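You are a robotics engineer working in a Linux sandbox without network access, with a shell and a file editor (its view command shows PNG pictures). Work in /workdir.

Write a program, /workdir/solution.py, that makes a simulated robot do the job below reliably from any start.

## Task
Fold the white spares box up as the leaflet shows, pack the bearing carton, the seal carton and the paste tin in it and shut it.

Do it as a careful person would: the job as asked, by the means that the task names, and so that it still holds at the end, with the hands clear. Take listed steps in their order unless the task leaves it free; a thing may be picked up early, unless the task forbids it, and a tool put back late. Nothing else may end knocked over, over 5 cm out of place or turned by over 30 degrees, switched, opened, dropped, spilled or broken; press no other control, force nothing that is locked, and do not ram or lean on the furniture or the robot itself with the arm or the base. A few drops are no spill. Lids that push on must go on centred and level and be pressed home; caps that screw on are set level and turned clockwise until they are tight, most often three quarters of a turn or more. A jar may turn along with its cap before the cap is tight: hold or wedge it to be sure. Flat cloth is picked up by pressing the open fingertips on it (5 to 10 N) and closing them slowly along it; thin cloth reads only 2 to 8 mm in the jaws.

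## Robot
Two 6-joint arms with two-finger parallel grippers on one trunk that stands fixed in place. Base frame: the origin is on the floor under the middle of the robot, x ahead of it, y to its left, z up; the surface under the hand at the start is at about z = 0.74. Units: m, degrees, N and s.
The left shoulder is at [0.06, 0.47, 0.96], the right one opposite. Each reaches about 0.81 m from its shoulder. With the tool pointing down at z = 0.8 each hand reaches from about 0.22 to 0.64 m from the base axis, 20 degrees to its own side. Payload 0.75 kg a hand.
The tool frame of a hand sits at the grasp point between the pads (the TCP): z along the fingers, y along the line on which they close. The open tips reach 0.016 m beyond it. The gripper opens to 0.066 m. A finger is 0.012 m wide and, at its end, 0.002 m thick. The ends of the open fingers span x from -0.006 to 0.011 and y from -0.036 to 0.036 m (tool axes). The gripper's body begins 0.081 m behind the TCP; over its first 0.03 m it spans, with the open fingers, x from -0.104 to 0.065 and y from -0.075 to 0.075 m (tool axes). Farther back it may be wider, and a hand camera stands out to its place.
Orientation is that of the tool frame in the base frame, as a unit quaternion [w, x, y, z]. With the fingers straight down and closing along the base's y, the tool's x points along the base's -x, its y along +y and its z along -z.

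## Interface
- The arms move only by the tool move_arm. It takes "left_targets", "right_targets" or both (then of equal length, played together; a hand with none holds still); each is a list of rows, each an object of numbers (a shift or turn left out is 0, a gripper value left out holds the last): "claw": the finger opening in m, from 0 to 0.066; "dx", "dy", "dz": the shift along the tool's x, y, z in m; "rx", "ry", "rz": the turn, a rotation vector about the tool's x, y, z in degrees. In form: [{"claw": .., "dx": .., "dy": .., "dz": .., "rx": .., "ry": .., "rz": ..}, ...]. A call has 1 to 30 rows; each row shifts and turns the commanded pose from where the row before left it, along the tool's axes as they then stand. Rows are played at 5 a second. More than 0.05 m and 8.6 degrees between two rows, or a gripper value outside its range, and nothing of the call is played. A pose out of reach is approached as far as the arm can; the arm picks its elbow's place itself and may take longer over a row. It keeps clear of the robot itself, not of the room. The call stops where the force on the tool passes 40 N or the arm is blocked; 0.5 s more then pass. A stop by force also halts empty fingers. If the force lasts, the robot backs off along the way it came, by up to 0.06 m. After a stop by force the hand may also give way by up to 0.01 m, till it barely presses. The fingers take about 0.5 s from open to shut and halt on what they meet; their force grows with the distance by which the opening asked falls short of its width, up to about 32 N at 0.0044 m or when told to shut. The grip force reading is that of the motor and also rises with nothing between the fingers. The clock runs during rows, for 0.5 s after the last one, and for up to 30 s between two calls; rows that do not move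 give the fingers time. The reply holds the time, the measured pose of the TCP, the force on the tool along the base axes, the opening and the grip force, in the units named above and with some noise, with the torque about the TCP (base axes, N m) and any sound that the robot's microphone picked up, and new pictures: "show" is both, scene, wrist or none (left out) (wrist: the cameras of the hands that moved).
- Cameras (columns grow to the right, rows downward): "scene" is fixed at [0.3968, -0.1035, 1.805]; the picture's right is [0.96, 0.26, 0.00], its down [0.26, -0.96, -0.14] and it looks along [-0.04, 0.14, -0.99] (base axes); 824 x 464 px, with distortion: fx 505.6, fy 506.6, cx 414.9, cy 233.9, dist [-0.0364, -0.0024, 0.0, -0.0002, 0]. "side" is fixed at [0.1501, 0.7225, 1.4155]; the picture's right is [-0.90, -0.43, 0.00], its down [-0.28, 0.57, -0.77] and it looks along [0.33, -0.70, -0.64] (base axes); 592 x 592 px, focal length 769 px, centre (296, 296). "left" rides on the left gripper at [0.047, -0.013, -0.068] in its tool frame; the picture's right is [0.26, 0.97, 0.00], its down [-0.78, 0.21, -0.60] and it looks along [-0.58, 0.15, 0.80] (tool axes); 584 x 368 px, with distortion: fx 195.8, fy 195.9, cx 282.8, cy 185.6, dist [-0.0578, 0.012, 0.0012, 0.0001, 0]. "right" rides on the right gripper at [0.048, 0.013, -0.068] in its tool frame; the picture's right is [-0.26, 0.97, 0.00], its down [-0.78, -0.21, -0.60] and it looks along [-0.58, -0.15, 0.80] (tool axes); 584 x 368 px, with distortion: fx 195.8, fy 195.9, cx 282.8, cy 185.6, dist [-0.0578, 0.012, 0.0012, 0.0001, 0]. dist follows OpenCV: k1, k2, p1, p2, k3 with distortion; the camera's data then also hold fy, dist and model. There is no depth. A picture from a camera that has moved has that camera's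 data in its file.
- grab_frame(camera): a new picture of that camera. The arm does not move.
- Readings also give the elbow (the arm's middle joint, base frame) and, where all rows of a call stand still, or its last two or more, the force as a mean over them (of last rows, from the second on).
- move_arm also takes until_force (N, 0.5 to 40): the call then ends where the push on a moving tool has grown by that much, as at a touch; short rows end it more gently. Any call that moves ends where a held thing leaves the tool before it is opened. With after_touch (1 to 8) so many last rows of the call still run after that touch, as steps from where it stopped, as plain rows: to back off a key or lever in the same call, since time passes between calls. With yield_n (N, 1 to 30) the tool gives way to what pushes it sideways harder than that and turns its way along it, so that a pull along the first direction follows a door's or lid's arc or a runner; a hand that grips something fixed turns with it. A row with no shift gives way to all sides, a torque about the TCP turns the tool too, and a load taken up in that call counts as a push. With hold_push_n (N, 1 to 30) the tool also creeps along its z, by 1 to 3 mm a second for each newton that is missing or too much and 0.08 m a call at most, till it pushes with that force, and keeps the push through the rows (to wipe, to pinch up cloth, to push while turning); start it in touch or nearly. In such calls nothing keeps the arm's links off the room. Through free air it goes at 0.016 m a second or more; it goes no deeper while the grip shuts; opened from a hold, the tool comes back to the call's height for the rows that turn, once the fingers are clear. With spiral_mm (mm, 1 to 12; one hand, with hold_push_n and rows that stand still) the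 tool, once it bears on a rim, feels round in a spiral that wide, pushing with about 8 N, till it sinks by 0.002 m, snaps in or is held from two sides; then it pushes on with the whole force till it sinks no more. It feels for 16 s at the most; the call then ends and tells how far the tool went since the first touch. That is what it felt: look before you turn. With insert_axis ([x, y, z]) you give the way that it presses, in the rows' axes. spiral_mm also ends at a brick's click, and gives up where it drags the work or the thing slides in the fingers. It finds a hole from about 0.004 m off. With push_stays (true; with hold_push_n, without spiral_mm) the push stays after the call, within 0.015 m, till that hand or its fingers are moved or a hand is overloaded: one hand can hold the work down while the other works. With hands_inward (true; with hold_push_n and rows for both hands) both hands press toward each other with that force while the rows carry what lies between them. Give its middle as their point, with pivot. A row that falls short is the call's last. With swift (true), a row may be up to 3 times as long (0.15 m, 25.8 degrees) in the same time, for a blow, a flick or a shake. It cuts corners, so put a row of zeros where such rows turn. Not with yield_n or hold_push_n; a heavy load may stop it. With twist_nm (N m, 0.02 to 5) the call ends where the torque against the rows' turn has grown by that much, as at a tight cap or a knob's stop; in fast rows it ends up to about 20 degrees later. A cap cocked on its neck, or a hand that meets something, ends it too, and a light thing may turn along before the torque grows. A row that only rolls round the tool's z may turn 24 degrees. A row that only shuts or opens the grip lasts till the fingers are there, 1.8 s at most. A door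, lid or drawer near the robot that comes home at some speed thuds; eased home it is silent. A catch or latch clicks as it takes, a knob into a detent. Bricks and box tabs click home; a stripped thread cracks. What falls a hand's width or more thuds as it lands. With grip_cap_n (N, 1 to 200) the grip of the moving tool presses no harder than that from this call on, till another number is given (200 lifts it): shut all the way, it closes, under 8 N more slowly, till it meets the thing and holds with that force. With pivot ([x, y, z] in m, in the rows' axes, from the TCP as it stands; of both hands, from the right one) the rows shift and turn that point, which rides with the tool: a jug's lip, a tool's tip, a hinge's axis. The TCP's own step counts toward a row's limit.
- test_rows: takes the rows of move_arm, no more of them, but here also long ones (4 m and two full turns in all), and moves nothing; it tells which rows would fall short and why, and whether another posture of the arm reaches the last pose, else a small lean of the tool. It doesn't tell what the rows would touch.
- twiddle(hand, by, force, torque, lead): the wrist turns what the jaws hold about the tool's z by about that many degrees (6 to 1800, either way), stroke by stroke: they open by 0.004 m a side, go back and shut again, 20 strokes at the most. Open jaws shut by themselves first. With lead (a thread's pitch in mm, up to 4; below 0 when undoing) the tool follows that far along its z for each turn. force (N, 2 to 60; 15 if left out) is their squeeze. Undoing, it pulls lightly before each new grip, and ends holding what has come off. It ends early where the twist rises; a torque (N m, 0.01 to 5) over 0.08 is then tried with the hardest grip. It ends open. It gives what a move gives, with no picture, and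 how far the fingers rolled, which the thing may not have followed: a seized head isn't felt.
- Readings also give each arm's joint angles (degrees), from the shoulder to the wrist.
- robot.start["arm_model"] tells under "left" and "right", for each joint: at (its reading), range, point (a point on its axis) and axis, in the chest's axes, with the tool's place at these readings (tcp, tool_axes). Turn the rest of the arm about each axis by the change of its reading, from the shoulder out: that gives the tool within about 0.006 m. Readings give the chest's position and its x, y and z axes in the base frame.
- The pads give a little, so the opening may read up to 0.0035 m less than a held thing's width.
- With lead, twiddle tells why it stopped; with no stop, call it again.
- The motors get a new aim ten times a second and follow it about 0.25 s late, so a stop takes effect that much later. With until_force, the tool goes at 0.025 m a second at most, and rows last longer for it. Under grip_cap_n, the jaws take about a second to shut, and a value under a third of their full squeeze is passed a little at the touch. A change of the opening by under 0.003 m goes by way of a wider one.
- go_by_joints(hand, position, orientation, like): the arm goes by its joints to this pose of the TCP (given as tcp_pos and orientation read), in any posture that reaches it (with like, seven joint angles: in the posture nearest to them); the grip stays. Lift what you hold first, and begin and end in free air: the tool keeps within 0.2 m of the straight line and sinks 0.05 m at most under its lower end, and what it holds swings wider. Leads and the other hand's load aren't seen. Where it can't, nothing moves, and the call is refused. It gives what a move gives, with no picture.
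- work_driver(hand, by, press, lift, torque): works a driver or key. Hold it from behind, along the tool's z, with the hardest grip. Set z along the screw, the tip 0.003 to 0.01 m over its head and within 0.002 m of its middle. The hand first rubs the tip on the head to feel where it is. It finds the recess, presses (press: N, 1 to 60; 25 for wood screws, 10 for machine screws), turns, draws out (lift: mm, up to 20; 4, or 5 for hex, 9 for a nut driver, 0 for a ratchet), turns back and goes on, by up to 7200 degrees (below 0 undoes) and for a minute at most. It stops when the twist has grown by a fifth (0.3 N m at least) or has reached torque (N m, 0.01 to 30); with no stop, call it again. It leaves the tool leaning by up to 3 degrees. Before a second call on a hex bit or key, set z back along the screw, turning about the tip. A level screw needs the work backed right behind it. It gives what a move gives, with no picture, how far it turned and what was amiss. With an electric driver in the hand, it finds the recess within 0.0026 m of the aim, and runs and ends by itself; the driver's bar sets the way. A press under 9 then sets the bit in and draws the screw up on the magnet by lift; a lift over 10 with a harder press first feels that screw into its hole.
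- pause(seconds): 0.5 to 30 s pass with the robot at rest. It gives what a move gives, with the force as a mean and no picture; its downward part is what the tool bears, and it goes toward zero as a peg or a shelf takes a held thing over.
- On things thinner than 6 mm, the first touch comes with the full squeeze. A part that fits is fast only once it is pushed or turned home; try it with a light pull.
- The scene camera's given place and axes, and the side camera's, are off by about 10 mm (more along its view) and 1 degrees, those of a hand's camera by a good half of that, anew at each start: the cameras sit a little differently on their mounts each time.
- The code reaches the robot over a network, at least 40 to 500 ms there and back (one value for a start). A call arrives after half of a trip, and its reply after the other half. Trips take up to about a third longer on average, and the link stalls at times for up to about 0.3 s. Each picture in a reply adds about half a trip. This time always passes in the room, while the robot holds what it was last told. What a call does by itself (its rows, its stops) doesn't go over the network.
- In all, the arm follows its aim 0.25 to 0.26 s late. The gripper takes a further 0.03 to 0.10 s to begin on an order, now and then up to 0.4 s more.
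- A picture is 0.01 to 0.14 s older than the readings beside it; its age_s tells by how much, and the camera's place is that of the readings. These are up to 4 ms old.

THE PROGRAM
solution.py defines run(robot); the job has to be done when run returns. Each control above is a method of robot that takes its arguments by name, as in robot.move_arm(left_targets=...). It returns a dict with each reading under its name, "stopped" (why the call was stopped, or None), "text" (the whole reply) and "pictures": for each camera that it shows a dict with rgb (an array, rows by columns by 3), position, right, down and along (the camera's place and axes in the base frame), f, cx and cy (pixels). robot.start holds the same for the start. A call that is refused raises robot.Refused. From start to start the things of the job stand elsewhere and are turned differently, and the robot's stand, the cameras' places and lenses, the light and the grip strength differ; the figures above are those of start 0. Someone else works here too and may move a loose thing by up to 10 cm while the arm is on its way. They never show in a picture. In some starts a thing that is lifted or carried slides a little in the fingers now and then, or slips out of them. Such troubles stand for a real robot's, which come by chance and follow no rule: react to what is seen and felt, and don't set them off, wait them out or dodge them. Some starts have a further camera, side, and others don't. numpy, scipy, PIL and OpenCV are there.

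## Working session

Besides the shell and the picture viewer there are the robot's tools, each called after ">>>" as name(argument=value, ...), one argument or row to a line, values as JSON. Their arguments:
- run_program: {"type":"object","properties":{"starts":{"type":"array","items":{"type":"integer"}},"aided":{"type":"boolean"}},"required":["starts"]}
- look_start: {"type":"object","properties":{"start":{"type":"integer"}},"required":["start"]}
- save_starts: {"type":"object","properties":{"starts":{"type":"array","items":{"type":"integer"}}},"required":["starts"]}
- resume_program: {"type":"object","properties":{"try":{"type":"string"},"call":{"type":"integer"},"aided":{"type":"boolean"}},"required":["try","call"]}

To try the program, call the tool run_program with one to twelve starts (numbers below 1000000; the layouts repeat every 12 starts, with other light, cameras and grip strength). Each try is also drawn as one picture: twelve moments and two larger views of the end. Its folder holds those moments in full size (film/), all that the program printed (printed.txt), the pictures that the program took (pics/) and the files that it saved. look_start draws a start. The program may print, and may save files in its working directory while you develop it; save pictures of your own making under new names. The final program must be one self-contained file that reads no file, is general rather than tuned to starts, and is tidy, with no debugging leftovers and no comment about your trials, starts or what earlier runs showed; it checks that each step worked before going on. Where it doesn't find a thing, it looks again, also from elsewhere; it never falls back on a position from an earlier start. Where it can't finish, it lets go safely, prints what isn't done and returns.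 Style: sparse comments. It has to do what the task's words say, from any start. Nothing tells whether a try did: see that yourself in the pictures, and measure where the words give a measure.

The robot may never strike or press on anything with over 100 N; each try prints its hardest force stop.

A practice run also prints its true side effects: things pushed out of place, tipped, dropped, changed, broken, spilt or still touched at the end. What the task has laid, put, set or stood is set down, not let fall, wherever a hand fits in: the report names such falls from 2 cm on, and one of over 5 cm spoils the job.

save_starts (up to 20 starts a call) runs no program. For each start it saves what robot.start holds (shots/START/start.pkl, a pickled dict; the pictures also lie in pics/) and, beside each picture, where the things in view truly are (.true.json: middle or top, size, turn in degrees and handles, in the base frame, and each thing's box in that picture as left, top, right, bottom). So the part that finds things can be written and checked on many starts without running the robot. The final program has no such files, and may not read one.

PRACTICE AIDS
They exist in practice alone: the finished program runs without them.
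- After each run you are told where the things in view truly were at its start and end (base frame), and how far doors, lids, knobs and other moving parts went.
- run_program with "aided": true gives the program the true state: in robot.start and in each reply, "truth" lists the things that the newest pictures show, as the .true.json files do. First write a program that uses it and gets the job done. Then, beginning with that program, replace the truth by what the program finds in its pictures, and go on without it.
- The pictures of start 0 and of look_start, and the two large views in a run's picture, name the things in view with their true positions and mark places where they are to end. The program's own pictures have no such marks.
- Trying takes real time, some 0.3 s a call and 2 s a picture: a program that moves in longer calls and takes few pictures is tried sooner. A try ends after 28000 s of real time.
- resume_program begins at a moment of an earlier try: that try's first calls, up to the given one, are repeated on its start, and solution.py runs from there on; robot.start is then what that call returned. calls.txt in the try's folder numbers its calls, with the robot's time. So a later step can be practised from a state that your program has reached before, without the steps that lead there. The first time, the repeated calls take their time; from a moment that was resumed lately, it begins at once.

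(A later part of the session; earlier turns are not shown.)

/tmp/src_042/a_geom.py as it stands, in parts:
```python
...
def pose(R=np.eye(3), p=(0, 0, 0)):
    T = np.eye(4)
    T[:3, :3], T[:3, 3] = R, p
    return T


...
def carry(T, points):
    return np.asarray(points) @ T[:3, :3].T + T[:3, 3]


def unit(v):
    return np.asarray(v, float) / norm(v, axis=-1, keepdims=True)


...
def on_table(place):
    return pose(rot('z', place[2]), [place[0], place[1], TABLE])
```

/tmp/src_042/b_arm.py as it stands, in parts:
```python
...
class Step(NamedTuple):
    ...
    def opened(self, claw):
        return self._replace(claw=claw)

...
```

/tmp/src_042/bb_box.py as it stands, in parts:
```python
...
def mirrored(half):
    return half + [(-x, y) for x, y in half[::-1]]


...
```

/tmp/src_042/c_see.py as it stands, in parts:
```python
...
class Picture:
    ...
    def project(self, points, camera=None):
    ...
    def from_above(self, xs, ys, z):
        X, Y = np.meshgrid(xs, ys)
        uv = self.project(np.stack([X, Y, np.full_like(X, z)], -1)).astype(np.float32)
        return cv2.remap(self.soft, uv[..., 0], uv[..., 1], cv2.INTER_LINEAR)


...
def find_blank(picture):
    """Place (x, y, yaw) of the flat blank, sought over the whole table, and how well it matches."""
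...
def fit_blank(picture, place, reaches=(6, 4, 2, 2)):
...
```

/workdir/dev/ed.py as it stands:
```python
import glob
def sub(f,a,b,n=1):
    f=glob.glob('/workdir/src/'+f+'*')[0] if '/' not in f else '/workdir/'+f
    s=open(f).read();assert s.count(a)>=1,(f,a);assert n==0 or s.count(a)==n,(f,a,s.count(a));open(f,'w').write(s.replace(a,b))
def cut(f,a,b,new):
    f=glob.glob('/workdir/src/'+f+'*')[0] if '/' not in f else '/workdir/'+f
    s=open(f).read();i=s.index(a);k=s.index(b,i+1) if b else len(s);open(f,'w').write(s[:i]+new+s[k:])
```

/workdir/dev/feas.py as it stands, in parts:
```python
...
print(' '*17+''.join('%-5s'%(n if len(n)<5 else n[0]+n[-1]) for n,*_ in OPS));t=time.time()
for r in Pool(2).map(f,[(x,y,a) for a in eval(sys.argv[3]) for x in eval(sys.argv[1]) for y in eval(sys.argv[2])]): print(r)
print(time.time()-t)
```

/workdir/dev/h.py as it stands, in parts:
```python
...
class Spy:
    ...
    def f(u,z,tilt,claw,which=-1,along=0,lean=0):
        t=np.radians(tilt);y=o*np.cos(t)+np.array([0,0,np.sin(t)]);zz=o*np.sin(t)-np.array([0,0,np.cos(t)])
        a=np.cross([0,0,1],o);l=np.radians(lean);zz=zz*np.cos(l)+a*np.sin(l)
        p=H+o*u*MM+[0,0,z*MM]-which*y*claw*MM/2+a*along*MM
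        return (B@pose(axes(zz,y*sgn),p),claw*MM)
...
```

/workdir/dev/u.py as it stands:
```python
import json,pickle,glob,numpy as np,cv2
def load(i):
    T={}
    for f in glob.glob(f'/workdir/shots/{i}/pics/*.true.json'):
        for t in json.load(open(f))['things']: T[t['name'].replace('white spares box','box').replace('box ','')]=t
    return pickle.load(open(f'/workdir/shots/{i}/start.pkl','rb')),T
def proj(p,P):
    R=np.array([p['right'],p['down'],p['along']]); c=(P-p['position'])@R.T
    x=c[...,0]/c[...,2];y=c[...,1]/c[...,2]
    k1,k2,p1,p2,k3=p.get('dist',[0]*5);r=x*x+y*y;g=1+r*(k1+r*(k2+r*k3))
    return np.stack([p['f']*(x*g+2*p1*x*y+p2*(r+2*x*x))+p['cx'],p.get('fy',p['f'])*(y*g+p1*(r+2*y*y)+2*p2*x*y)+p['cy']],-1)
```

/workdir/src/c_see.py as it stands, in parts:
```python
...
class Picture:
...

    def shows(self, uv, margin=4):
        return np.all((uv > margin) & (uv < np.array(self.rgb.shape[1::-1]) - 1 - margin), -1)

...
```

```bash
cd /workdir; cat > /tmp/t.py <<'E'
import sys;sys.path.insert(0,'/workdir/dev')
from h import *
from u import load
ims=[]
for i in (0,3,8,10,11,13,18,19):
    s,t=load(i);p=Picture(s['pictures']['scene']);b=t['box'];place=np.r_[b['centre'][:2],np.radians(b['yaw']%360-180)]
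    print(i,t.get('leaflet',{}).get('centre'),t.get('leaflet',{}).get('yaw'),t.get('leaflet',{}).get('size'))
    c=.004;xs,ys=np.arange(0.05,.95,c),np.arange(-.8,.6,c)
    v=p.from_above(xs,ys,TABLE);L=np.log(v+5);f=cv2.GaussianBlur(np.dstack([L[...,0]-L[...,1],L[...,1]-L[...,2]]),(0,0),1.5)
    half=np.array(OUTLINE);sh=carry(on_table(place),np.c_[np.r_[half,half[::-1]*[-1,1]]*MM,np.zeros(2*len(half))])[:,:2]
    m=cv2.fillPoly(np.ones(v.shape[:2],np.uint8),[np.int32((sh-[xs[0],ys[0]])/c)],0);d=cv2.distanceTransform(m,cv2.DIST_L2,3)*c
    ring=(d>.015)&(d<.04)&(v.max(2)>90);ref=np.median(f[ring],0);print(np.round(ref,3).tolist(),np.round(np.median(abs(f[ring]-ref),0),3).tolist())
    g=f-ref;im=np.dstack([128+g[...,1]*600,128+0*g[...,0],128+g[...,0]*1200]).clip(0,255).astype(np.uint8).transpose(1,0,2)[::-1,::-1].copy();ims.append(im)
cv2.imwrite('/workdir/my/a.png',np.vstack([np.hstack(ims[k:k+4]) for k in(0,4)]))
E
python3 /tmp/t.py
```

```text
0 None None None
[0.06300000101327896, 0.14000000059604645] [0.004000000189989805, 0.009999999776482582]
3 None None None
[0.07400000095367432, 0.210999995470047] [0.010999999940395355, 0.02500000037252903]
8 [0.504, -0.549, 0.873] -131.0 [0.42, 0.193, 0.265]
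[0.08900000154972076, 0.19699999690055847] [0.007000000216066837, 0.029999999329447746]
10 None None None
[0.15000000596046448, 0.2280000001192093] [0.004999999888241291, 0.009999999776482582]
11 None None None
[0.07199999690055847, 0.15700000524520874] [0.012000000104308128, 0.035999998450279236]
13 None None None
[0.1289999932050705, 0.19099999964237213] [0.004999999888241291, 0.01600000075995922]
18 None None None
[0.1340000033378601, 0.24199999868869781] [0.004999999888241291, 0.008999999612569809]
19 None None None
[0.05700000002980232, 0.210999995470047] [0.004000000189989805, 0.008999999612569809]
```

View /workdir/my/a.png

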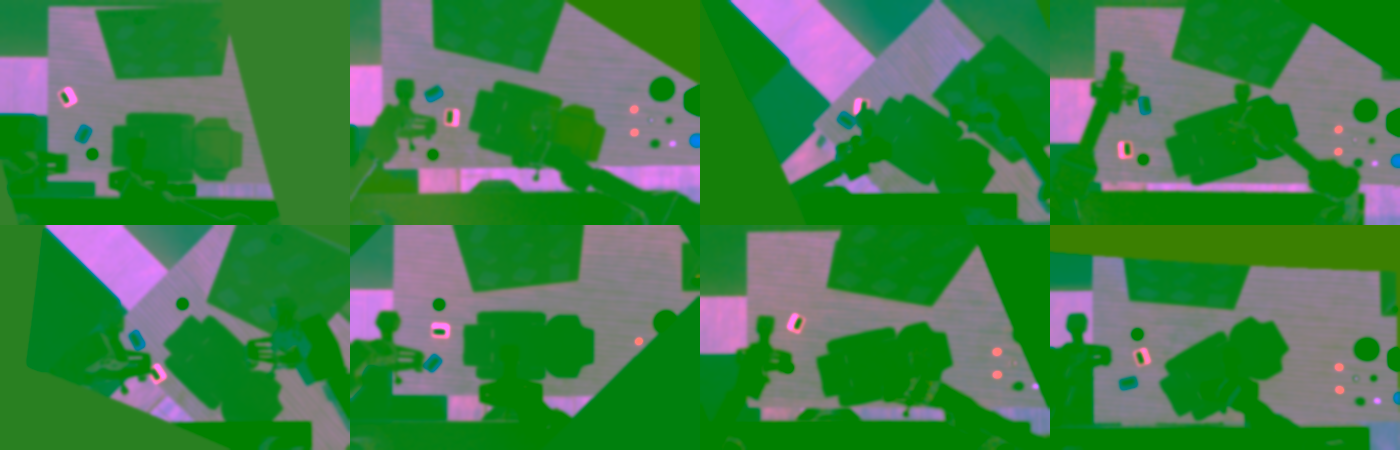

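```bash
cd /workdir && cat > src/cc_scene.py <<'E'
# ---------------------------------------------------------------- the table and what lies on it

CELL = .004
XS, YS = np.arange(0, 1.1, CELL), np.arange(-.95, .8, CELL)


def tint(rgb):
    level = np.log(rgb + 5)
    return level[..., :2] - level[..., 1:]


def disc(radius):
    return cv2.getStructuringElement(cv2.MORPH_ELLIPSE, (2 * radius + 1,) * 2)


def patches(mask, least):
    count, labels, stats, _ = cv2.connectedComponentsWithStats(mask.astype(np.uint8))
    return [labels == k for k in range(1, count) if stats[k, cv2.CC_STAT_AREA] >= least]


def hull(mask):
    return cv2.convexHull(cv2.findNonZero(mask.astype(np.uint8)))[:, 0]


def cells(points):
    return (np.asarray(points)[..., :2] - [XS[0], YS[0]]) / CELL


def covered(polygon):
    return cv2.fillPoly(np.zeros((len(YS), len(XS)), np.uint8), [np.int32(np.round(polygon))], 1) > 0


def away_from(mask):
    return cv2.distanceTransform((~mask).astype(np.uint8), cv2.DIST_L2, 5) * CELL


def blank_outline(place):
    return carry(on_table(place), np.pad(mirrored(OUTLINE), ((0, 0), (0, 1))) * MM)


class Tabletop:
    """Where the table is and where it is bare, from a picture with the flat blank in it."""

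    def __init__(self, picture, place, items):
        view = picture.from_above(XS, YS, TABLE)
        colour, value = cv2.GaussianBlur(tint(view), (0, 0), 1.2), view.max(2)
        off_blank = away_from(covered(cells(blank_outline(place))))
        lit = value > .45 * np.median(value[off_blank == 0])
        white = np.median(colour[lit & (off_blank == 0)], 0)
        pale = lit & (norm(colour - white, axis=2) < .11)
        wood = np.median(colour[lit & ~pale & (off_blank > .012) & (off_blank < .04)], 0)
        bare = cv2.morphologyEx((lit & (norm((colour - wood) / [.05, .07], axis=2) < 1)).astype(np.uint8),
                                cv2.MORPH_OPEN, disc(2))
        bare = np.any([p for p in patches(bare, 50) if off_blank[p].min() < .02], 0)
        table = covered(hull(bare))
        loose = off_blank < .02
        for item in items:
            loose |= away_from(covered(cells(item.corners()[:len(item.corners()) // 2]))) < .025
        clutter = cv2.morphologyEx((table & ~bare & ~loose & (away_from(~table) > .015)).astype(np.uint8), cv2.MORPH_OPEN, disc(2)) > 0
        self.maps = away_from(~table) - away_from(table), away_from(clutter) - away_from(~clutter)
        sheets = patches(cv2.morphologyEx((pale & ~loose).astype(np.uint8), cv2.MORPH_OPEN, disc(2)), 1200)
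        self.boards = [b for b in (self.board(sheet, bare, place) for sheet in sheets) if b]

    def board(self, sheet, bare, place):
        """A block for a leaflet that leans back from the edge on which it stands."""
        rim = np.argwhere(sheet & (away_from(bare) < .016) & (self.maps[0] > .03))[:, ::-1] * CELL + [XS[0], YS[0]]
        if len(rim) < 80:
            return None
        toward = np.arctan2(*(rim.mean(0) - place[:2])[::-1])
        best = (0,)
        for a in toward + np.radians(np.arange(-60, 60)):
            depth, along = (rim @ rot('z', a)[:2, :2]).T
            foot = depth < np.percentile(depth, 3) + .012
            best = max(best, (foot.sum(), a, np.percentile(depth, 3), along[foot].min(), along[foot].max()))
        _, a, depth, low, high = best
        foot = pose(rot('z', a)) @ pose(rot('y', np.radians(25)), [depth, (low + high) / 2, TABLE])
        return foot @ pose(p=[.06, 0, .16]), np.array([.06, max(.21, .42 - (high - low) / 2), .17])

    def inside(self, points):
        return map_coordinates(self.maps[0], np.moveaxis(cells(points), -1, 0)[::-1], order=1, mode='nearest')

    def clear(self, points):
        return map_coordinates(self.maps[1], np.moveaxis(cells(points), -1, 0)[::-1], order=1, mode='nearest')


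class Item:
    """A thing to be packed, known by its size and by the hue of its print."""

    def __init__(self, name, size, hue, is_round=False):
        self.name, self.size, self.hue, self.is_round = name, np.array(size) * MM, np.radians(hue), is_round
        self.place, self.level = None, 0.

    def corners(self, place=None):
        if self.is_round:
            ring = [(np.cos(a) / 2, np.sin(a) / 2) for a in np.linspace(0, 2 * np.pi, 24, endpoint=False)]
        else:
            ring = [(-.5, -.5), (.5, -.5), (.5, .5), (-.5, .5)]
        local = np.array([(x, y, z) for z in (1, 0) for x, y in ring]) * self.size + self.level * UP
        return carry(on_table(self.place if place is None else place), local)

    def block(self):
        return on_table(self.place) @ pose(p=(self.level + self.size[2] / 2) * UP), self.size / 2

    def sightings(self, picture):
        """Places at which a patch of the right colour has the right outline, each with its misfit in mm."""
        colour = tint(picture.soft)
        strength = colour @ [np.cos(self.hue), np.sin(self.hue)]
        mask = (strength > .3) & (strength > .95 * norm(colour, axis=2)) & (picture.soft.max(2) > 30)
        ways = np.array([(np.cos(a), np.sin(a)) for a in np.linspace(0, 2 * np.pi, 36, endpoint=False)]).T
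        found = []
        for patch in patches(cv2.morphologyEx(mask.astype(np.uint8), cv2.MORPH_CLOSE, disc(5)), 60):
            outline = hull(patch & (strength > .5 * np.percentile(strength[patch], 90)))
            middle = picture.on_plane((outline.min(0) + outline.max(0)) / 2, TABLE + self.size[2])
            if norm(middle[:2]) > 1:
                continue
            scale = norm(middle - picture.pose[:3, 3]) / picture.focal[0] / MM

            def misfit(x):
                points = self.corners(x[:3])[:24]
                return ((picture.project(points) @ ways).max(0) - (outline @ ways).max(0)) * scale - x[3]

            fit = min((least_squares(misfit, np.r_[middle[:2], yaw, 0], x_scale=[MM, MM, .03, 1], max_nfev=15)
                       for yaw in ((0,) if self.is_round else (0, .8, 1.6, 2.4))), key=lambda f: f.cost)
            found.append((np.hypot(np.sqrt(fit.cost / 18), (fit.x[3] - 1) / 2), fit.x[:3]))
        return found


def spares():
    return [Item('bearing carton', (58, 34, 19), 157), Item('seal carton', (56, 46, 18), 55),
            Item('paste tin', (44, 44, 19), -137, True)]


E
PYTHONPATH=dev python3 - <<'E'
from ed import *
sub('c_s',"    def shows(self",'''    def on_plane(self, uv, z):
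        x, y = cv2.undistortPoints(((uv - self.centre) / self.focal)[None, None], np.eye(3), self.dist)[0, 0]
        ray = self.pose[:3, :3] @ [x, y, 1]
        return self.pose[:3, 3] + ray * (z - self.pose[2, 3]) / min(ray[2], -.01)

    def shows(self''')
E
cat > dev/sc.py <<'E'
import sys;sys.path.insert(0,'/workdir/dev')
from h import *
from u import load
ims=[]
for i in range(8,20):
    s,t=load(i);p=Picture(s['pictures']['scene']);place,_=find_blank(p);place,_=fit_blank(p,place,(8,6,4,4));b=t['box'];off=place[:2]-b['centre'][:2]
    its=[];o='%d '%i
    for it in spares():
        f=sorted(it.sightings(p),key=lambda a:a[0]);T=t.get(it.name)
        o+=' | '+' '.join('%.1f(%d,%d,%d)'%(e,*((x[:2]-off-T['centre'][:2])*1e3).round(),0 if it.is_round else (np.degrees(x[2])-T['yaw']+90)%180-90) for e,x in f[:2] if T and e<8)
        if f and f[0][0]<4: it.place=f[0][1];its.append(it)
    print(o)
    tb=Tabletop(p,place,its);v=p.from_above(XS,YS,TABLE).astype(np.uint8)[...,::-1].copy()
    v[abs(tb.maps[0])<.005]=(255,0,0);v[abs(tb.maps[1])<.005]=(0,0,255)
    for T,hf in tb.boards: cv2.line(v,*[tuple(map(int,cells(carry(T,[-hf[0],m*hf[1],-.16])))) for m in(1,-1)],(0,255,0),2)
    ims.append(v[25:400,15:250].transpose(1,0,2)[::-1,::-1])
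cv2.imwrite('/workdir/my/a.png',np.vstack([np.hstack(ims[k:k+4]) for k in(0,4,8)]))
E
python3 dev/sc.py
```

```text
8  | 2.1(-2,1,-1) | 4.9(4,4,4) 5.3(-970,-35,38) | 
9  | 6.0(4,8,0) | 1.1(3,-3,0) 7.7(-294,-578,74) | 2.4(4,-3,0)
10  | 6.6(1,4,2) | 4.6(238,-625,80) 7.0(273,-383,84) | 
11  | 4.0(-1,-3,-13) | 2.9(-4,-3,0) 5.2(-46,91,-86) | 1.6(1,1,0)
12  | 5.7(71,243,27) | 7.9(-558,-857,47) | 
13  | 4.7(7,3,-10) | 0.7(2,0,2) 6.8(-217,64,-33) | 2.0(1,-3,0)
14  | 5.7(-1,-7,0) | 1.0(3,3,0) | 2.5(-1,1,0)
15  | 6.4(-8,-2,-1) |  | 2.4(-1,0,0)
16  |  | 5.5(57,100,24) 6.2(-102,97,34) | 3.6(0,-6,0)
17  |  | 7.6(1,-822,10) | 2.8(-4,1,0)
18  |  | 7.6(-325,-128,-67) | 
19  | 4.0(-6,-5,9) | 1.1(-1,-1,1) 6.8(67,513,-19) | 2.1(-2,0,0)
```

View /workdir/my/a.png

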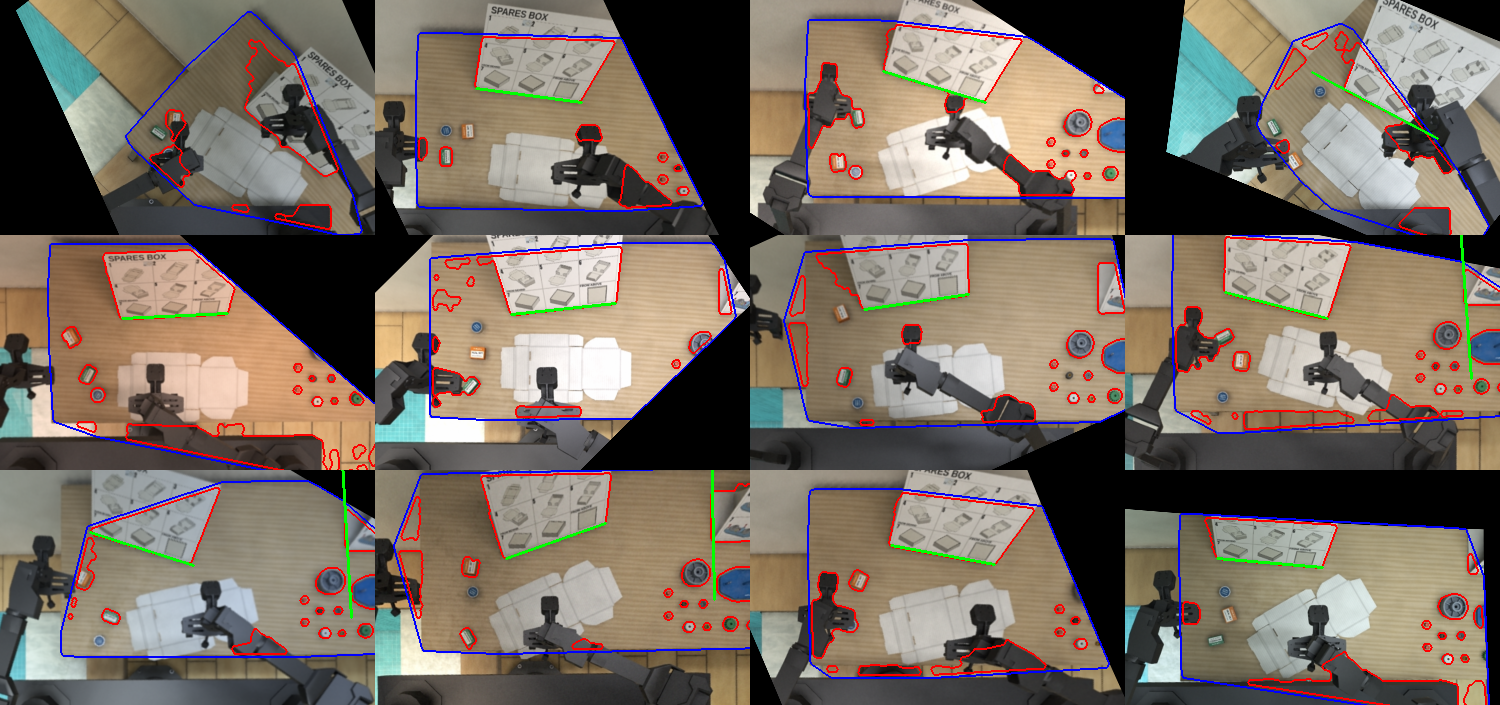

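>>> save_starts(
  starts=[20,21,22,23,24,25,26,27,28,29,30,31,32,33,34,35,44,47,56,59],
)

```text
shots/20: start.pkl, pics/000_scene.true.json, pics/000_right.true.json, pics/000_left.true.json, pics/000_side.true.json
shots/21: start.pkl, pics/000_scene.true.json, pics/000_right.true.json, pics/000_left.true.json, pics/000_side.true.json
shots/22: start.pkl, pics/000_scene.true.json, pics/000_right.true.json, pics/000_left.true.json, pics/000_side.true.json
shots/23: start.pkl, pics/000_scene.true.json, pics/000_right.true.json, pics/000_left.true.json, pics/000_side.true.json
shots/24: start.pkl, pics/000_scene.true.json, pics/000_right.true.json, pics/000_left.true.json, pics/000_side.true.json
shots/25: start.pkl, pics/000_scene.true.json, pics/000_right.true.json, pics/000_left.true.json, pics/000_side.true.json
shots/26: start.pkl, pics/000_scene.true.json, pics/000_right.true.json, pics/000_left.true.json, pics/000_side.true.json
shots/27: start.pkl, pics/000_scene.true.json, pics/000_right.true.json, pics/000_left.true.json, pics/000_side.true.json
shots/28: start.pkl, pics/000_scene.true.json, pics/000_right.true.json, pics/000_left.true.json, pics/000_side.true.json
shots/29: start.pkl, pics/000_scene.true.json, pics/000_right.true.json, pics/000_left.true.json, pics/000_side.true.json
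shots/30: start.pkl, pics/000_scene.true.json, pics/000_right.true.json, pics/000_left.true.json, pics/000_side.true.json
shots/31: start.pkl, pics/000_scene.true.json, pics/000_right.true.json, pics/000_left.true.json, pics/000_side.true.json
shots/32: start.pkl, pics/000_scene.true.json, pics/000_right.true.json, pics/000_left.true.json, pics/000_side.true.json
shots/33: start.pkl, pics/000_scene.true.json, pics/000_right.true.json, pics/000_left.true.json, pics/000_side.true.json
shots/34: start.pkl, pics/000_scene.true.json, pics/000_right.true.json, pics/000_left.true.json, pics/000_side.true.json
shots/35: start.pkl, pics/000_scene.true.json, pics/000_right.true.json, pics/000_left.true.json, pics/000_side.true.json
shots/44: start.pkl, pics/000_scene.true.json, pics/000_right.true.json, pics/000_left.true.json, pics/000_side.true.json
shots/47: start.pkl, pics/000_scene.true.json, pics/000_right.true.json, pics/000_left.true.json, pics/000_side.true.json
shots/56: start.pkl, pics/000_scene.true.json, pics/000_right.true.json, pics/000_left.true.json, pics/000_side.true.json
shots/59: start.pkl, pics/000_scene.true.json, pics/000_right.true.json, pics/000_left.true.json, pics/000_side.true.json
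```

```bash
cd /workdir && cat > /tmp/t.py <<'E'
import sys;sys.path.insert(0,'/workdir/dev')
from h import *
from u import load
ims=[];side=[]
for i in list(range(12,36)):
    s,t=load(i);p=Picture(s['pictures']['scene']);row=[];side.append(int('side' in s['pictures']))
    for n in('bearing carton','seal carton','paste tin'):
        if n in t:
            u,v=p.project(np.array(t[n]['centre']));c=cv2.getRectSubPix(p.rgb,(56,56),(float(u),float(v)))
        else: c=np.zeros((56,56,3),np.uint8)
        row.append(cv2.resize(c,(128,128),interpolation=cv2.INTER_CUBIC)[...,::-1])
    r=np.hstack(row).copy();cv2.putText(r,str(i),(3,14),0,.5,(0,0,255),1);ims.append(r)
print(side)
cv2.imwrite('/workdir/my/a.png',np.vstack([np.hstack(ims[k:k+4]) for k in range(0,24,4)]))
E
python3 /tmp/t.py
```

```text
[1, 1, 1, 1, 1, 1, 1, 1, 1, 1, 1, 1, 1, 1, 1, 1, 1, 1, 1, 1, 1, 1, 1, 1]
```

View /workdir/my/a.png

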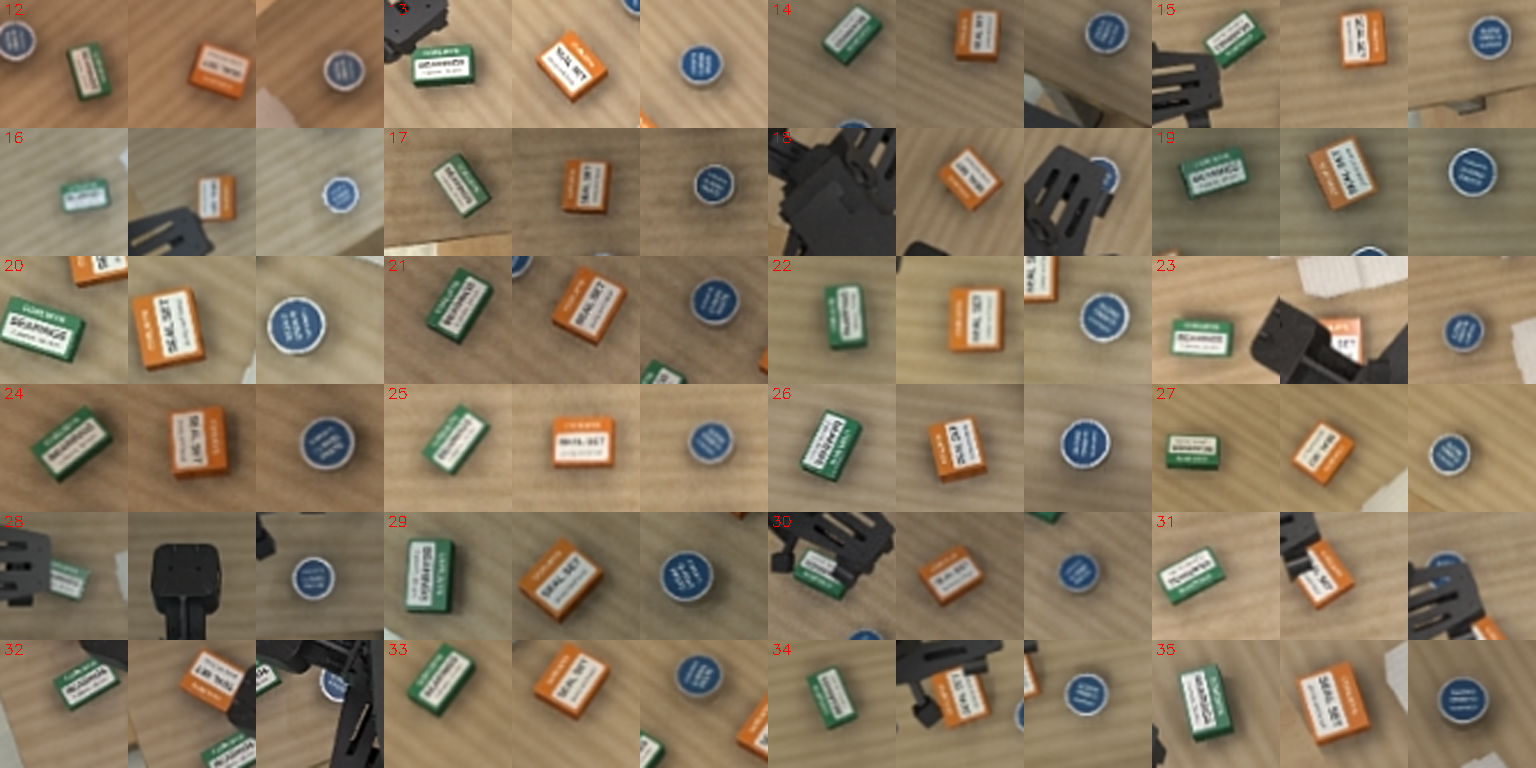

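```bash
cd /workdir && PYTHONPATH=dev python3 - <<'E'
from ed import *
cut('cc_',"class Item:",None,'''class Item:
    """A thing to be packed, known by its size and its print."""

    def __init__(self, name, size, colour, is_round=False):
        self.name, self.size, self.colour, self.is_round = name, np.array(size) * MM, np.array(colour), is_round
        self.place, self.packed = None, False

    def ring(self, scale=1.):
        if self.is_round:
            ring = [(np.cos(a) / 2, np.sin(a) / 2, 0) for a in np.linspace(0, 2 * np.pi, 24, endpoint=False)]
        else:
            ring = [(-.5, -.5, 0), (.5, -.5, 0), (.5, .5, 0), (-.5, .5, 0)]
        return np.array(ring) * self.size * scale

    def block(self):
        return on_table(self.place) @ pose(p=(CARD * self.packed + self.size[2] / 2) * UP), self.size / 2

    def likeness(self, yaw, foot, ground):
        """How it looks from above at 1 mm a pixel, when its foot seems shifted by so much."""
        R, drawn = rot('z', yaw), np.full((168, 168, 3), ground, np.float32)
        top = self.ring() @ R.T
        if self.is_round:
            layers = (np.r_[top, top + foot], .55 * WHITE), (top, .85 * WHITE), (self.ring(.87), self.colour)
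        else:
            label = (self.ring([.88, .58, 0]) - [0, .13 * self.size[1], 0]) @ R.T
            layers = (np.r_[top, top + foot], .7 * self.colour), (top, self.colour), (label, .92 * WHITE)
        for points, colour in layers:
            cv2.fillConvexPoly(drawn, cv2.convexHull(np.int32((points[:, :2] * 2000 + 83.5) * 8)), colour.tolist(), shift=3)
        return features(cv2.GaussianBlur(cv2.resize(drawn, (84, 84), interpolation=cv2.INTER_AREA), (0, 0), 1.5))

    def sight(self, picture, middle, reach, in_box=False):
        """The best match within reach of a point: its score and its place."""
        z, ground = TABLE + self.size[2] + CARD * in_box, WHITE * .85 if in_box else WOOD
        xs, ys = (np.arange(c - reach - .06, c + reach + .06, CELL) for c in middle[:2])
        view = picture.from_above(xs, ys, z)
        around = cv2.medianBlur(view.astype(np.uint8), 31).astype(np.float32)
        hue = unit(tint(self.colour) - tint(ground))
        along, across = np.moveaxis((tint(view) - tint(around)) @ [[hue[0], -hue[1]], [hue[1], hue[0]]], -1, 0)
        strength = cv2.GaussianBlur(np.clip(along - np.abs(across), 0, .6) * (view.max(2) > 30), (0, 0), 4)
        best = (0, None)
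        for _ in range(6):
            _, peak, _, (i, j) = cv2.minMaxLoc(strength[15:-15, 15:-15])
            cv2.circle(strength, (i + 15, j + 15), 11, 0, -1)
            if peak < .03:
                break
            x, y = xs[i + 15], ys[j + 15]
            near = np.arange(-59.5, 60) * MM
            seen = features(picture.from_above(x + near, y + near, z))
            sight = picture.pose[:3, 3] - [x, y, z - self.size[2]]

            def match(yaw):
                scores = cv2.matchTemplate(seen, self.likeness(yaw, sight * self.size[2] / sight[2], ground), cv2.TM_CCOEFF_NORMED)
                _, score, _, (u, v) = cv2.minMaxLoc(scores)
                return score, (x + (u - 18) * MM, y + (v - 18) * MM, yaw)

            found = max(match(yaw) for yaw in np.radians(np.arange(0, 1 if self.is_round else 360, 12)))
            if found[0] > best[0] - .05:
                best = max([best] + [match(found[1][2] + d) for d in np.radians(np.arange(-6, 7, 1.5))], key=lambda f: f[0])
        return best[0], np.array(best[1])


def spares():
    return [Item('bearing carton', (58, 34, 19), (55, 120, 80)), Item('seal carton', (56, 46, 18), (220, 125, 55)),
            Item('paste tin', (44, 44, 19), (65, 100, 145), True)]


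''')
sub('cc_',"def disc(",'''def features(rgb):
    return np.dstack([tint(rgb), .8 * np.log(rgb[..., 1] + 5)])


def disc(''')
sub('cc_',"\n\n\ndef tint","\nWHITE, WOOD = np.array([220, 217, 210]), np.array([170, 145, 112])\n\n\ndef tint")
cut('cc_',"        colour, value = cv2","        table = covered",'''        colour, value = cv2.GaussianBlur(tint(view), (0, 0), 1.2), view.max(2)
        off_blank = away_from(covered(cells(blank_outline(place))))
        lit = value > .45 * np.median(value[off_blank == 0])
        levels = np.dstack([colour * [1.3, 1], .25 * cv2.GaussianBlur(np.log(value + 5), (0, 0), .7)]).astype(np.float32)
        change = norm(cv2.morphologyEx(levels, cv2.MORPH_GRADIENT, disc(1)), axis=2)
        beside = lit & (off_blank > .016) & (off_blank < .04)
        even = lit & (off_blank > .004) & (change < max(.02, 2.2 * np.median(change[beside])))
        wood, white = np.median(colour[beside & even], 0), np.median(colour[lit & (off_blank == 0)], 0)
        parts = patches(cv2.erode(even.astype(np.uint8), disc(2)), 50)
        bare = away_from(np.any([p for p in parts if (p & beside).sum() > 30
                                 and norm(np.median(colour[p & beside], 0) - wood) < .07], 0)) < .015
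        pale = lit & ~bare & (norm(colour - white, axis=2) < .17)
''')
sub('cc_',"item.corners()[:len(item.corners()) // 2]","carry(on_table(item.place), item.ring())")
cut('dev/sc.py',"        f=sorted","    print(o)","""        e,x=it.sight(p,place,.6);T=t.get(it.name)
        o+=' | %.2f'%e+('(%d,%d,%d)'%(*((x[:2]-off-T['centre'][:2])*1e3).round(),0 if it.is_round else (np.degrees(x[2])-T['yaw']+90)%180-90) if T else '')
        if e>.6: it.place=x;its.append(it)
""")
sub('dev/sc.py',"range(8,20)","eval(sys.argv[1])")
E
time python3 dev/sc.py 'range(12,24)'
```

```text
12  | 0.78(-2,2,-1) | 0.88(-1,4,1) | 0.85(-2,1,0)
13  | 0.58(2,0,0) | 0.91(1,-1,0) | 0.93(1,-2,0)
14  | 0.88(1,1,0) | 0.75(-2,2,3) | 0.92(-1,1,0)
15  | 0.74(0,0,0) | 0.89(-1,1,0) | 0.94(-1,0,0)
16  | 0.81(-2,-4,1) | 0.78(-7,-7,1) | 0.93(0,-6,0)
17  | 0.77(-3,-1,1) | 0.91(-4,1,0) | 0.94(-4,1,0)Traceback (most recent call last):
  File "/workdir/dev/sc.py", line 10, in <module>
    o+=' | %.2f'%e+('(%d,%d,%d)'%(*((x[:2]-off-T['centre'][:2])*1e3).round(),0 if it.is_round else (np.degrees(x[2])-T['yaw']+90)%180-90) if T else '')
                                     ~^^^^
IndexError: too many indices for array: array is 0-dimensional, but 1 were indexed

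real	0m23.797s
user	0m23.796s
sys	0m0.250s
```

View /workdir/my/a.png

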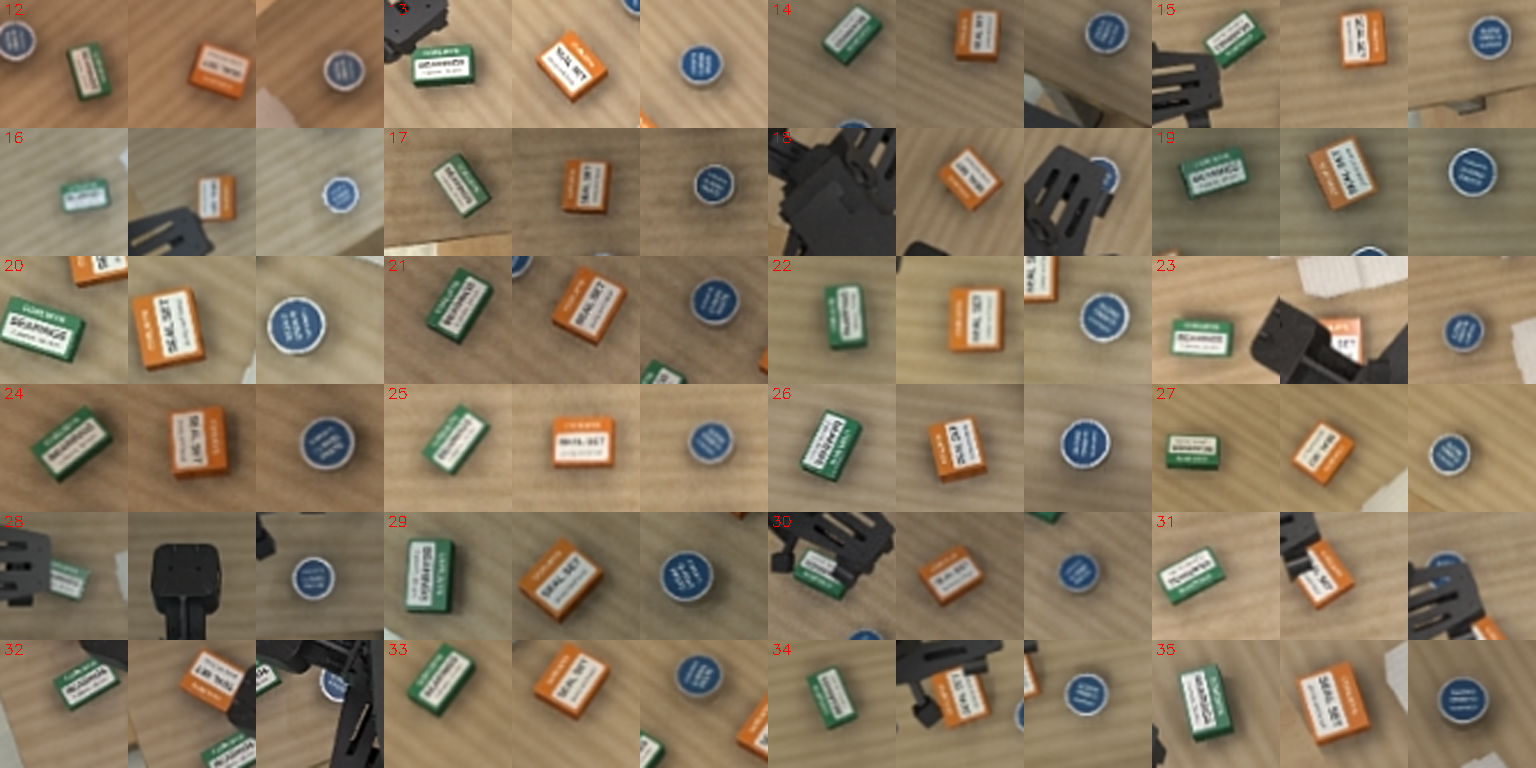

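```bash
cd /workdir && PYTHONPATH=dev python3 - <<'E'
from ed import *
cut('cc_',"            def match(yaw):","def spares",'''            def match(yaw):
                pattern = self.likeness(yaw, sight * self.size[2] / sight[2], ground)
                u, v = cv2.minMaxLoc(cv2.matchTemplate(seen, pattern, cv2.TM_CCOEFF_NORMED))[3]
                own = norm(pattern - pattern[0, 0], axis=2) > .001
                a, b = (unit((f[own] - f[own].mean(0)).ravel()) for f in (pattern, seen[v:v + 84, u:u + 84]))
                return a @ b, (x + (u - 18) * MM, y + (v - 18) * MM, yaw)

            found = max(match(yaw) for yaw in np.radians(np.arange(0, 1 if self.is_round else 360, 15)))
            if found[0] > best[0] - .1:
                best = max([best] + [match(found[1][2] + d) for d in np.radians(np.arange(-7.5, 8, 1.5))])
        return best[0], np.array(best[1])


''')
sub('cc_',"        best = (0, None)\n        for _ in range(6)","        best = (0, (0, 0, 0))\n        for _ in range(6)")
sub('dev/sc.py',"    print(o)","    print(o,end='\\n' if i%2 else '   ')")
E
time python3 dev/sc.py 'range(12,24)'
```

```text
12  | 0.74(-2,2,-1) | 0.89(-1,4,2) | 0.79(-2,1,0)   13  | 0.77(2,0,0) | 0.91(1,-1,0) | 0.91(1,-2,0)
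14  | 0.87(1,1,0) | 0.76(-2,2,3) | 0.92(-1,1,0)   15  | 0.85(0,0,0) | 0.90(-1,1,0) | 0.92(-1,0,0)
16  | 0.77(-2,-4,1) | 0.86(-7,-7,1) | 0.91(0,-6,0)   17  | 0.75(-3,-1,1) | 0.91(-4,1,0) | 0.92(-4,1,0)
18  | 0.00(-429,-332,86) | 0.89(-2,2,0) | 0.34(-3,1,0)   19  | 0.75(-2,-2,0) | 0.25(-191,-360,-53) | 0.89(-2,0,0)
20  | 0.82(-6,-3,1) | 0.90(-4,-2,1) | 0.89(-3,-4,0)   21  | 0.84(1,3,1) | 0.92(2,2,-1) | 0.91(2,4,0)
22  | 0.81(-5,2,1) | 0.43(-130,-258,77) | 0.90(-5,-1,0)   23  | 0.79(9,-2,-2) | 0.34(-170,-34,8) | 0.91(5,-8,0)
real	0m42.746s
user	0m58.996s
sys	0m0.271s
```

View /workdir/my/a.png

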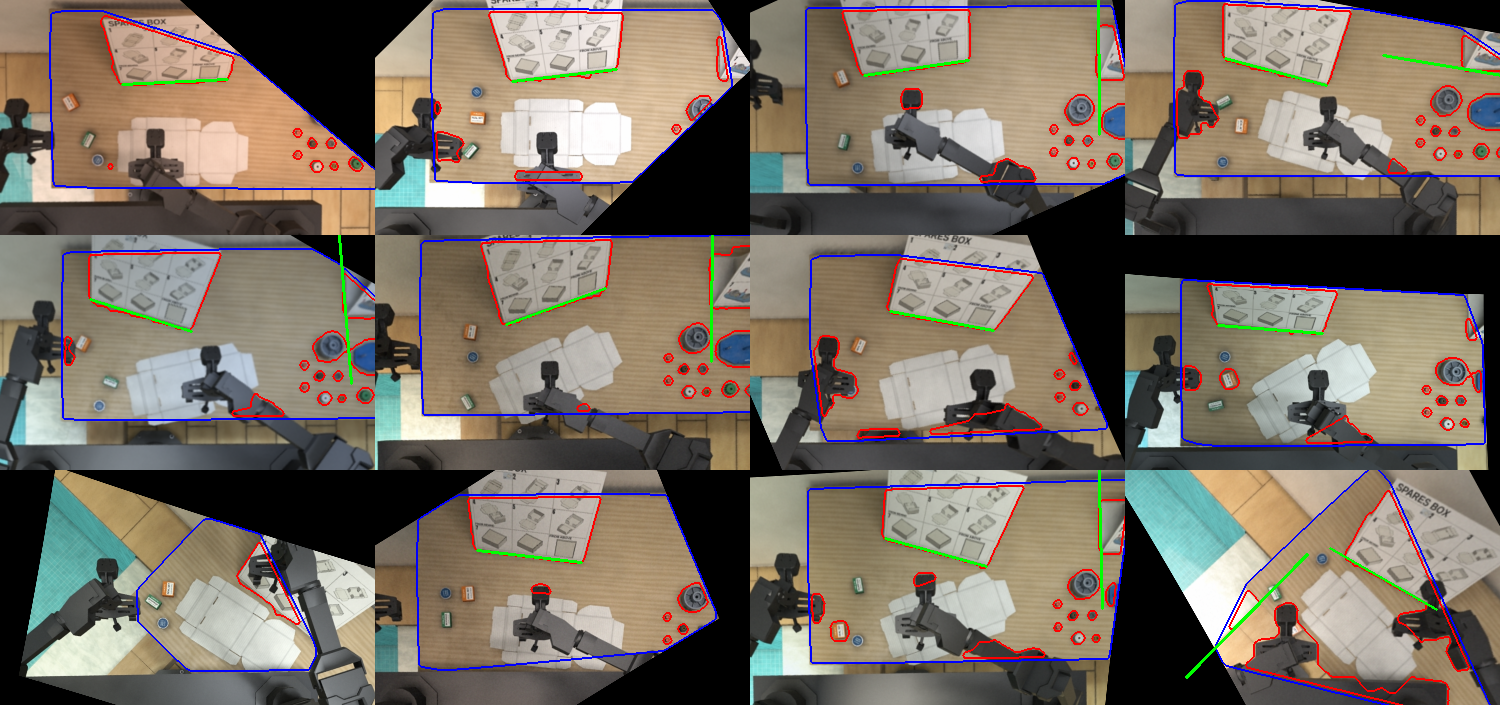

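```bash
cd /workdir && PYTHONPATH=dev python3 - <<'E'
from ed import *
cut('cc_',"    def __init__(self, picture, place, items):","    def inside",'''    def __init__(self, picture, place):
        view = picture.from_above(XS, YS, TABLE)
        colour, value = cv2.GaussianBlur(tint(view), (0, 0), 1.2), view.max(2)
        off_blank = away_from(covered(cells(blank_outline(place))))
        lit = value > .45 * np.median(value[off_blank == 0])
        levels = np.dstack([colour * [1.3, 1], .25 * cv2.GaussianBlur(np.log(value + 5), (0, 0), .7)]).astype(np.float32)
        change = norm(cv2.morphologyEx(levels, cv2.MORPH_GRADIENT, disc(1)), axis=2)
        beside = lit & (off_blank > .016) & (off_blank < .04)
        even = lit & (off_blank > .004) & (change < max(.02, 2.2 * np.percentile(change[beside], 35)))
        wood, white = np.median(colour[beside & even], 0), np.median(colour[lit & (off_blank == 0)], 0)
        parts = [p for p in patches(cv2.erode(even.astype(np.uint8), disc(2)), 50)
                 if (p & beside).any() and norm(np.median(colour[p & beside], 0) - wood) < .07]
        touching = np.array([(p & beside).sum() for p in parts])
        bare = away_from(np.any(np.array(parts)[touching > .15 * touching.max()], 0)) < .015
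        table = covered(hull(bare))
        self.depth = away_from(~table) - away_from(table)
        self.clutter = opened(~bare & (off_blank > .02) & (self.depth > .015))
        pale = opened(lit & ~bare & (off_blank > .02) & (norm(colour - white, axis=2) < .17))
        rims = [sheet & (away_from(bare) < .016) & (self.depth > .02) for sheet in patches(pale, 1200)]
        rim = max(rims, key=lambda r: (r & (off_blank < .25)).sum(), default=np.zeros(1))
        self.boards = [self.board(rim, place)] if rim.sum() > 40 else []
        self.bare = bare

    @staticmethod
    def board(rim, place):
        """A block for the leaflet, which leans back from the edge that it stands on."""
        rim = np.argwhere(rim)[:, ::-1] * CELL + [XS[0], YS[0]]
        best = (0,)
        for a in np.arctan2(*place[1::-1]) + np.radians(np.arange(-45, 46)):
            depth, along = (rim @ rot('z', a)[:2, :2]).T
            foot = depth < np.percentile(depth, 3) + .012
            best = max(best, (foot.sum(), a, np.percentile(depth, 3), along[foot].min(), along[foot].max()))
        _, a, depth, low, high = best
        foot = pose(rot('z', a)) @ pose(rot('y', np.radians(25)), [depth, (low + high) / 2, TABLE])
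        return foot @ pose(p=[.06, 0, .16]), np.array([.06, max(.21, .42 - (high - low) / 2), .17])

    def forget(self, item):
        self.clutter &= away_from(covered(cells(carry(on_table(item.place), item.ring())))) > .03

''')
cut('cc_',"    def inside","class Item",'''    def inside(self, points):
        return read_map(self.depth, points)

    def clear(self, points):
        return read_map(away_from(self.clutter) - away_from(~self.clutter), points)


''')
sub('cc_',"def patches(",'''def opened(mask):
    return cv2.morphologyEx(mask.astype(np.uint8), cv2.MORPH_OPEN, disc(2)) > 0


def patches(''')
sub('cc_',"def covered(",'''def read_map(values, points):
    return map_coordinates(values, np.moveaxis(cells(points), -1, 0)[::-1], order=1, mode='nearest')


def covered(''')
sub('cc_',"def sight(self, picture, middle, reach, in_box=False):","def sight(self, picture, table, middle, reach, in_box=False):")
sub('cc_',"        best = (0, (0, 0, 0))\n        for _ in range(6)","        strength *= table.inside(np.stack(np.meshgrid(xs, ys), -1)) > -.02\n        best = (0, (0, 0, 0))\n        for _ in range(12)")
sub('cc_',"if peak < .03:","if peak < .03 or best[0] > .72:")
cut('dev/sc.py',"    its=[]","    for it","    tb=Tabletop(p,place);o='%d '%i\n")
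sub('dev/sc.py',"it.sight(p,place,.6)","it.sight(p,tb,place,.6)");sub('dev/sc.py',"its.append(it)","tb.forget(it)");sub('dev/sc.py',"tb=Tabletop(p,place,its);","")
sub('dev/sc.py',"v[abs(tb.maps[0])<.005]=(255,0,0);v[abs(tb.maps[1])<.005]=(0,0,255)","v[tb.bare,0]//=3;v[abs(tb.depth)<.005]=(255,0,0);v[tb.clutter,2]=255")
E
time python3 dev/sc.py '18,19,20,22,23,27,32,35,44,47,56,59'
```

```text
18  | 0.00(-429,-332,86) | 0.89(-2,2,0) | 0.37(-76,-898,0)   19  | 0.75(-2,-2,0) | 0.80(-2,-1,0) | 0.89(-2,0,0)
20  | 0.82(-6,-3,1) | 0.90(-4,-2,1) | 0.89(-3,-4,0)   22  | 0.81(-5,2,1) | 0.90(-6,-1,0) | 0.90(-5,-1,0)   23  | 0.79(9,-2,-2) | 0.57(186,185,-77) | 0.91(5,-8,0)
27  | 0.87(-7,4,0) | 0.87(-6,-1,2) | 0.90(-8,-2,0)
32  | 0.66(1,4,0) | 0.73(1,1,0) | 0.25(93,-34,0)   35  | 0.71(1,-3,-2) | 0.86(0,-2,0) | 0.91(0,-2,0)
44  | 0.75(-3,3,1) | 0.57(-112,-479,60) | 0.87(-3,1,0)   47  | 0.81(-3,6,0) | 0.59(170,198,-77) | 0.90(2,3,0)
56  | 0.00(-445,-36,-54) | 0.89(-1,-3,0) | 0.43(0,-4,0)   59  | 0.67(0,0,3) | 0.77(-1,-1,1) | 0.90(0,0,0)
real	0m33.594s
user	0m43.312s
sys	0m0.285s
```

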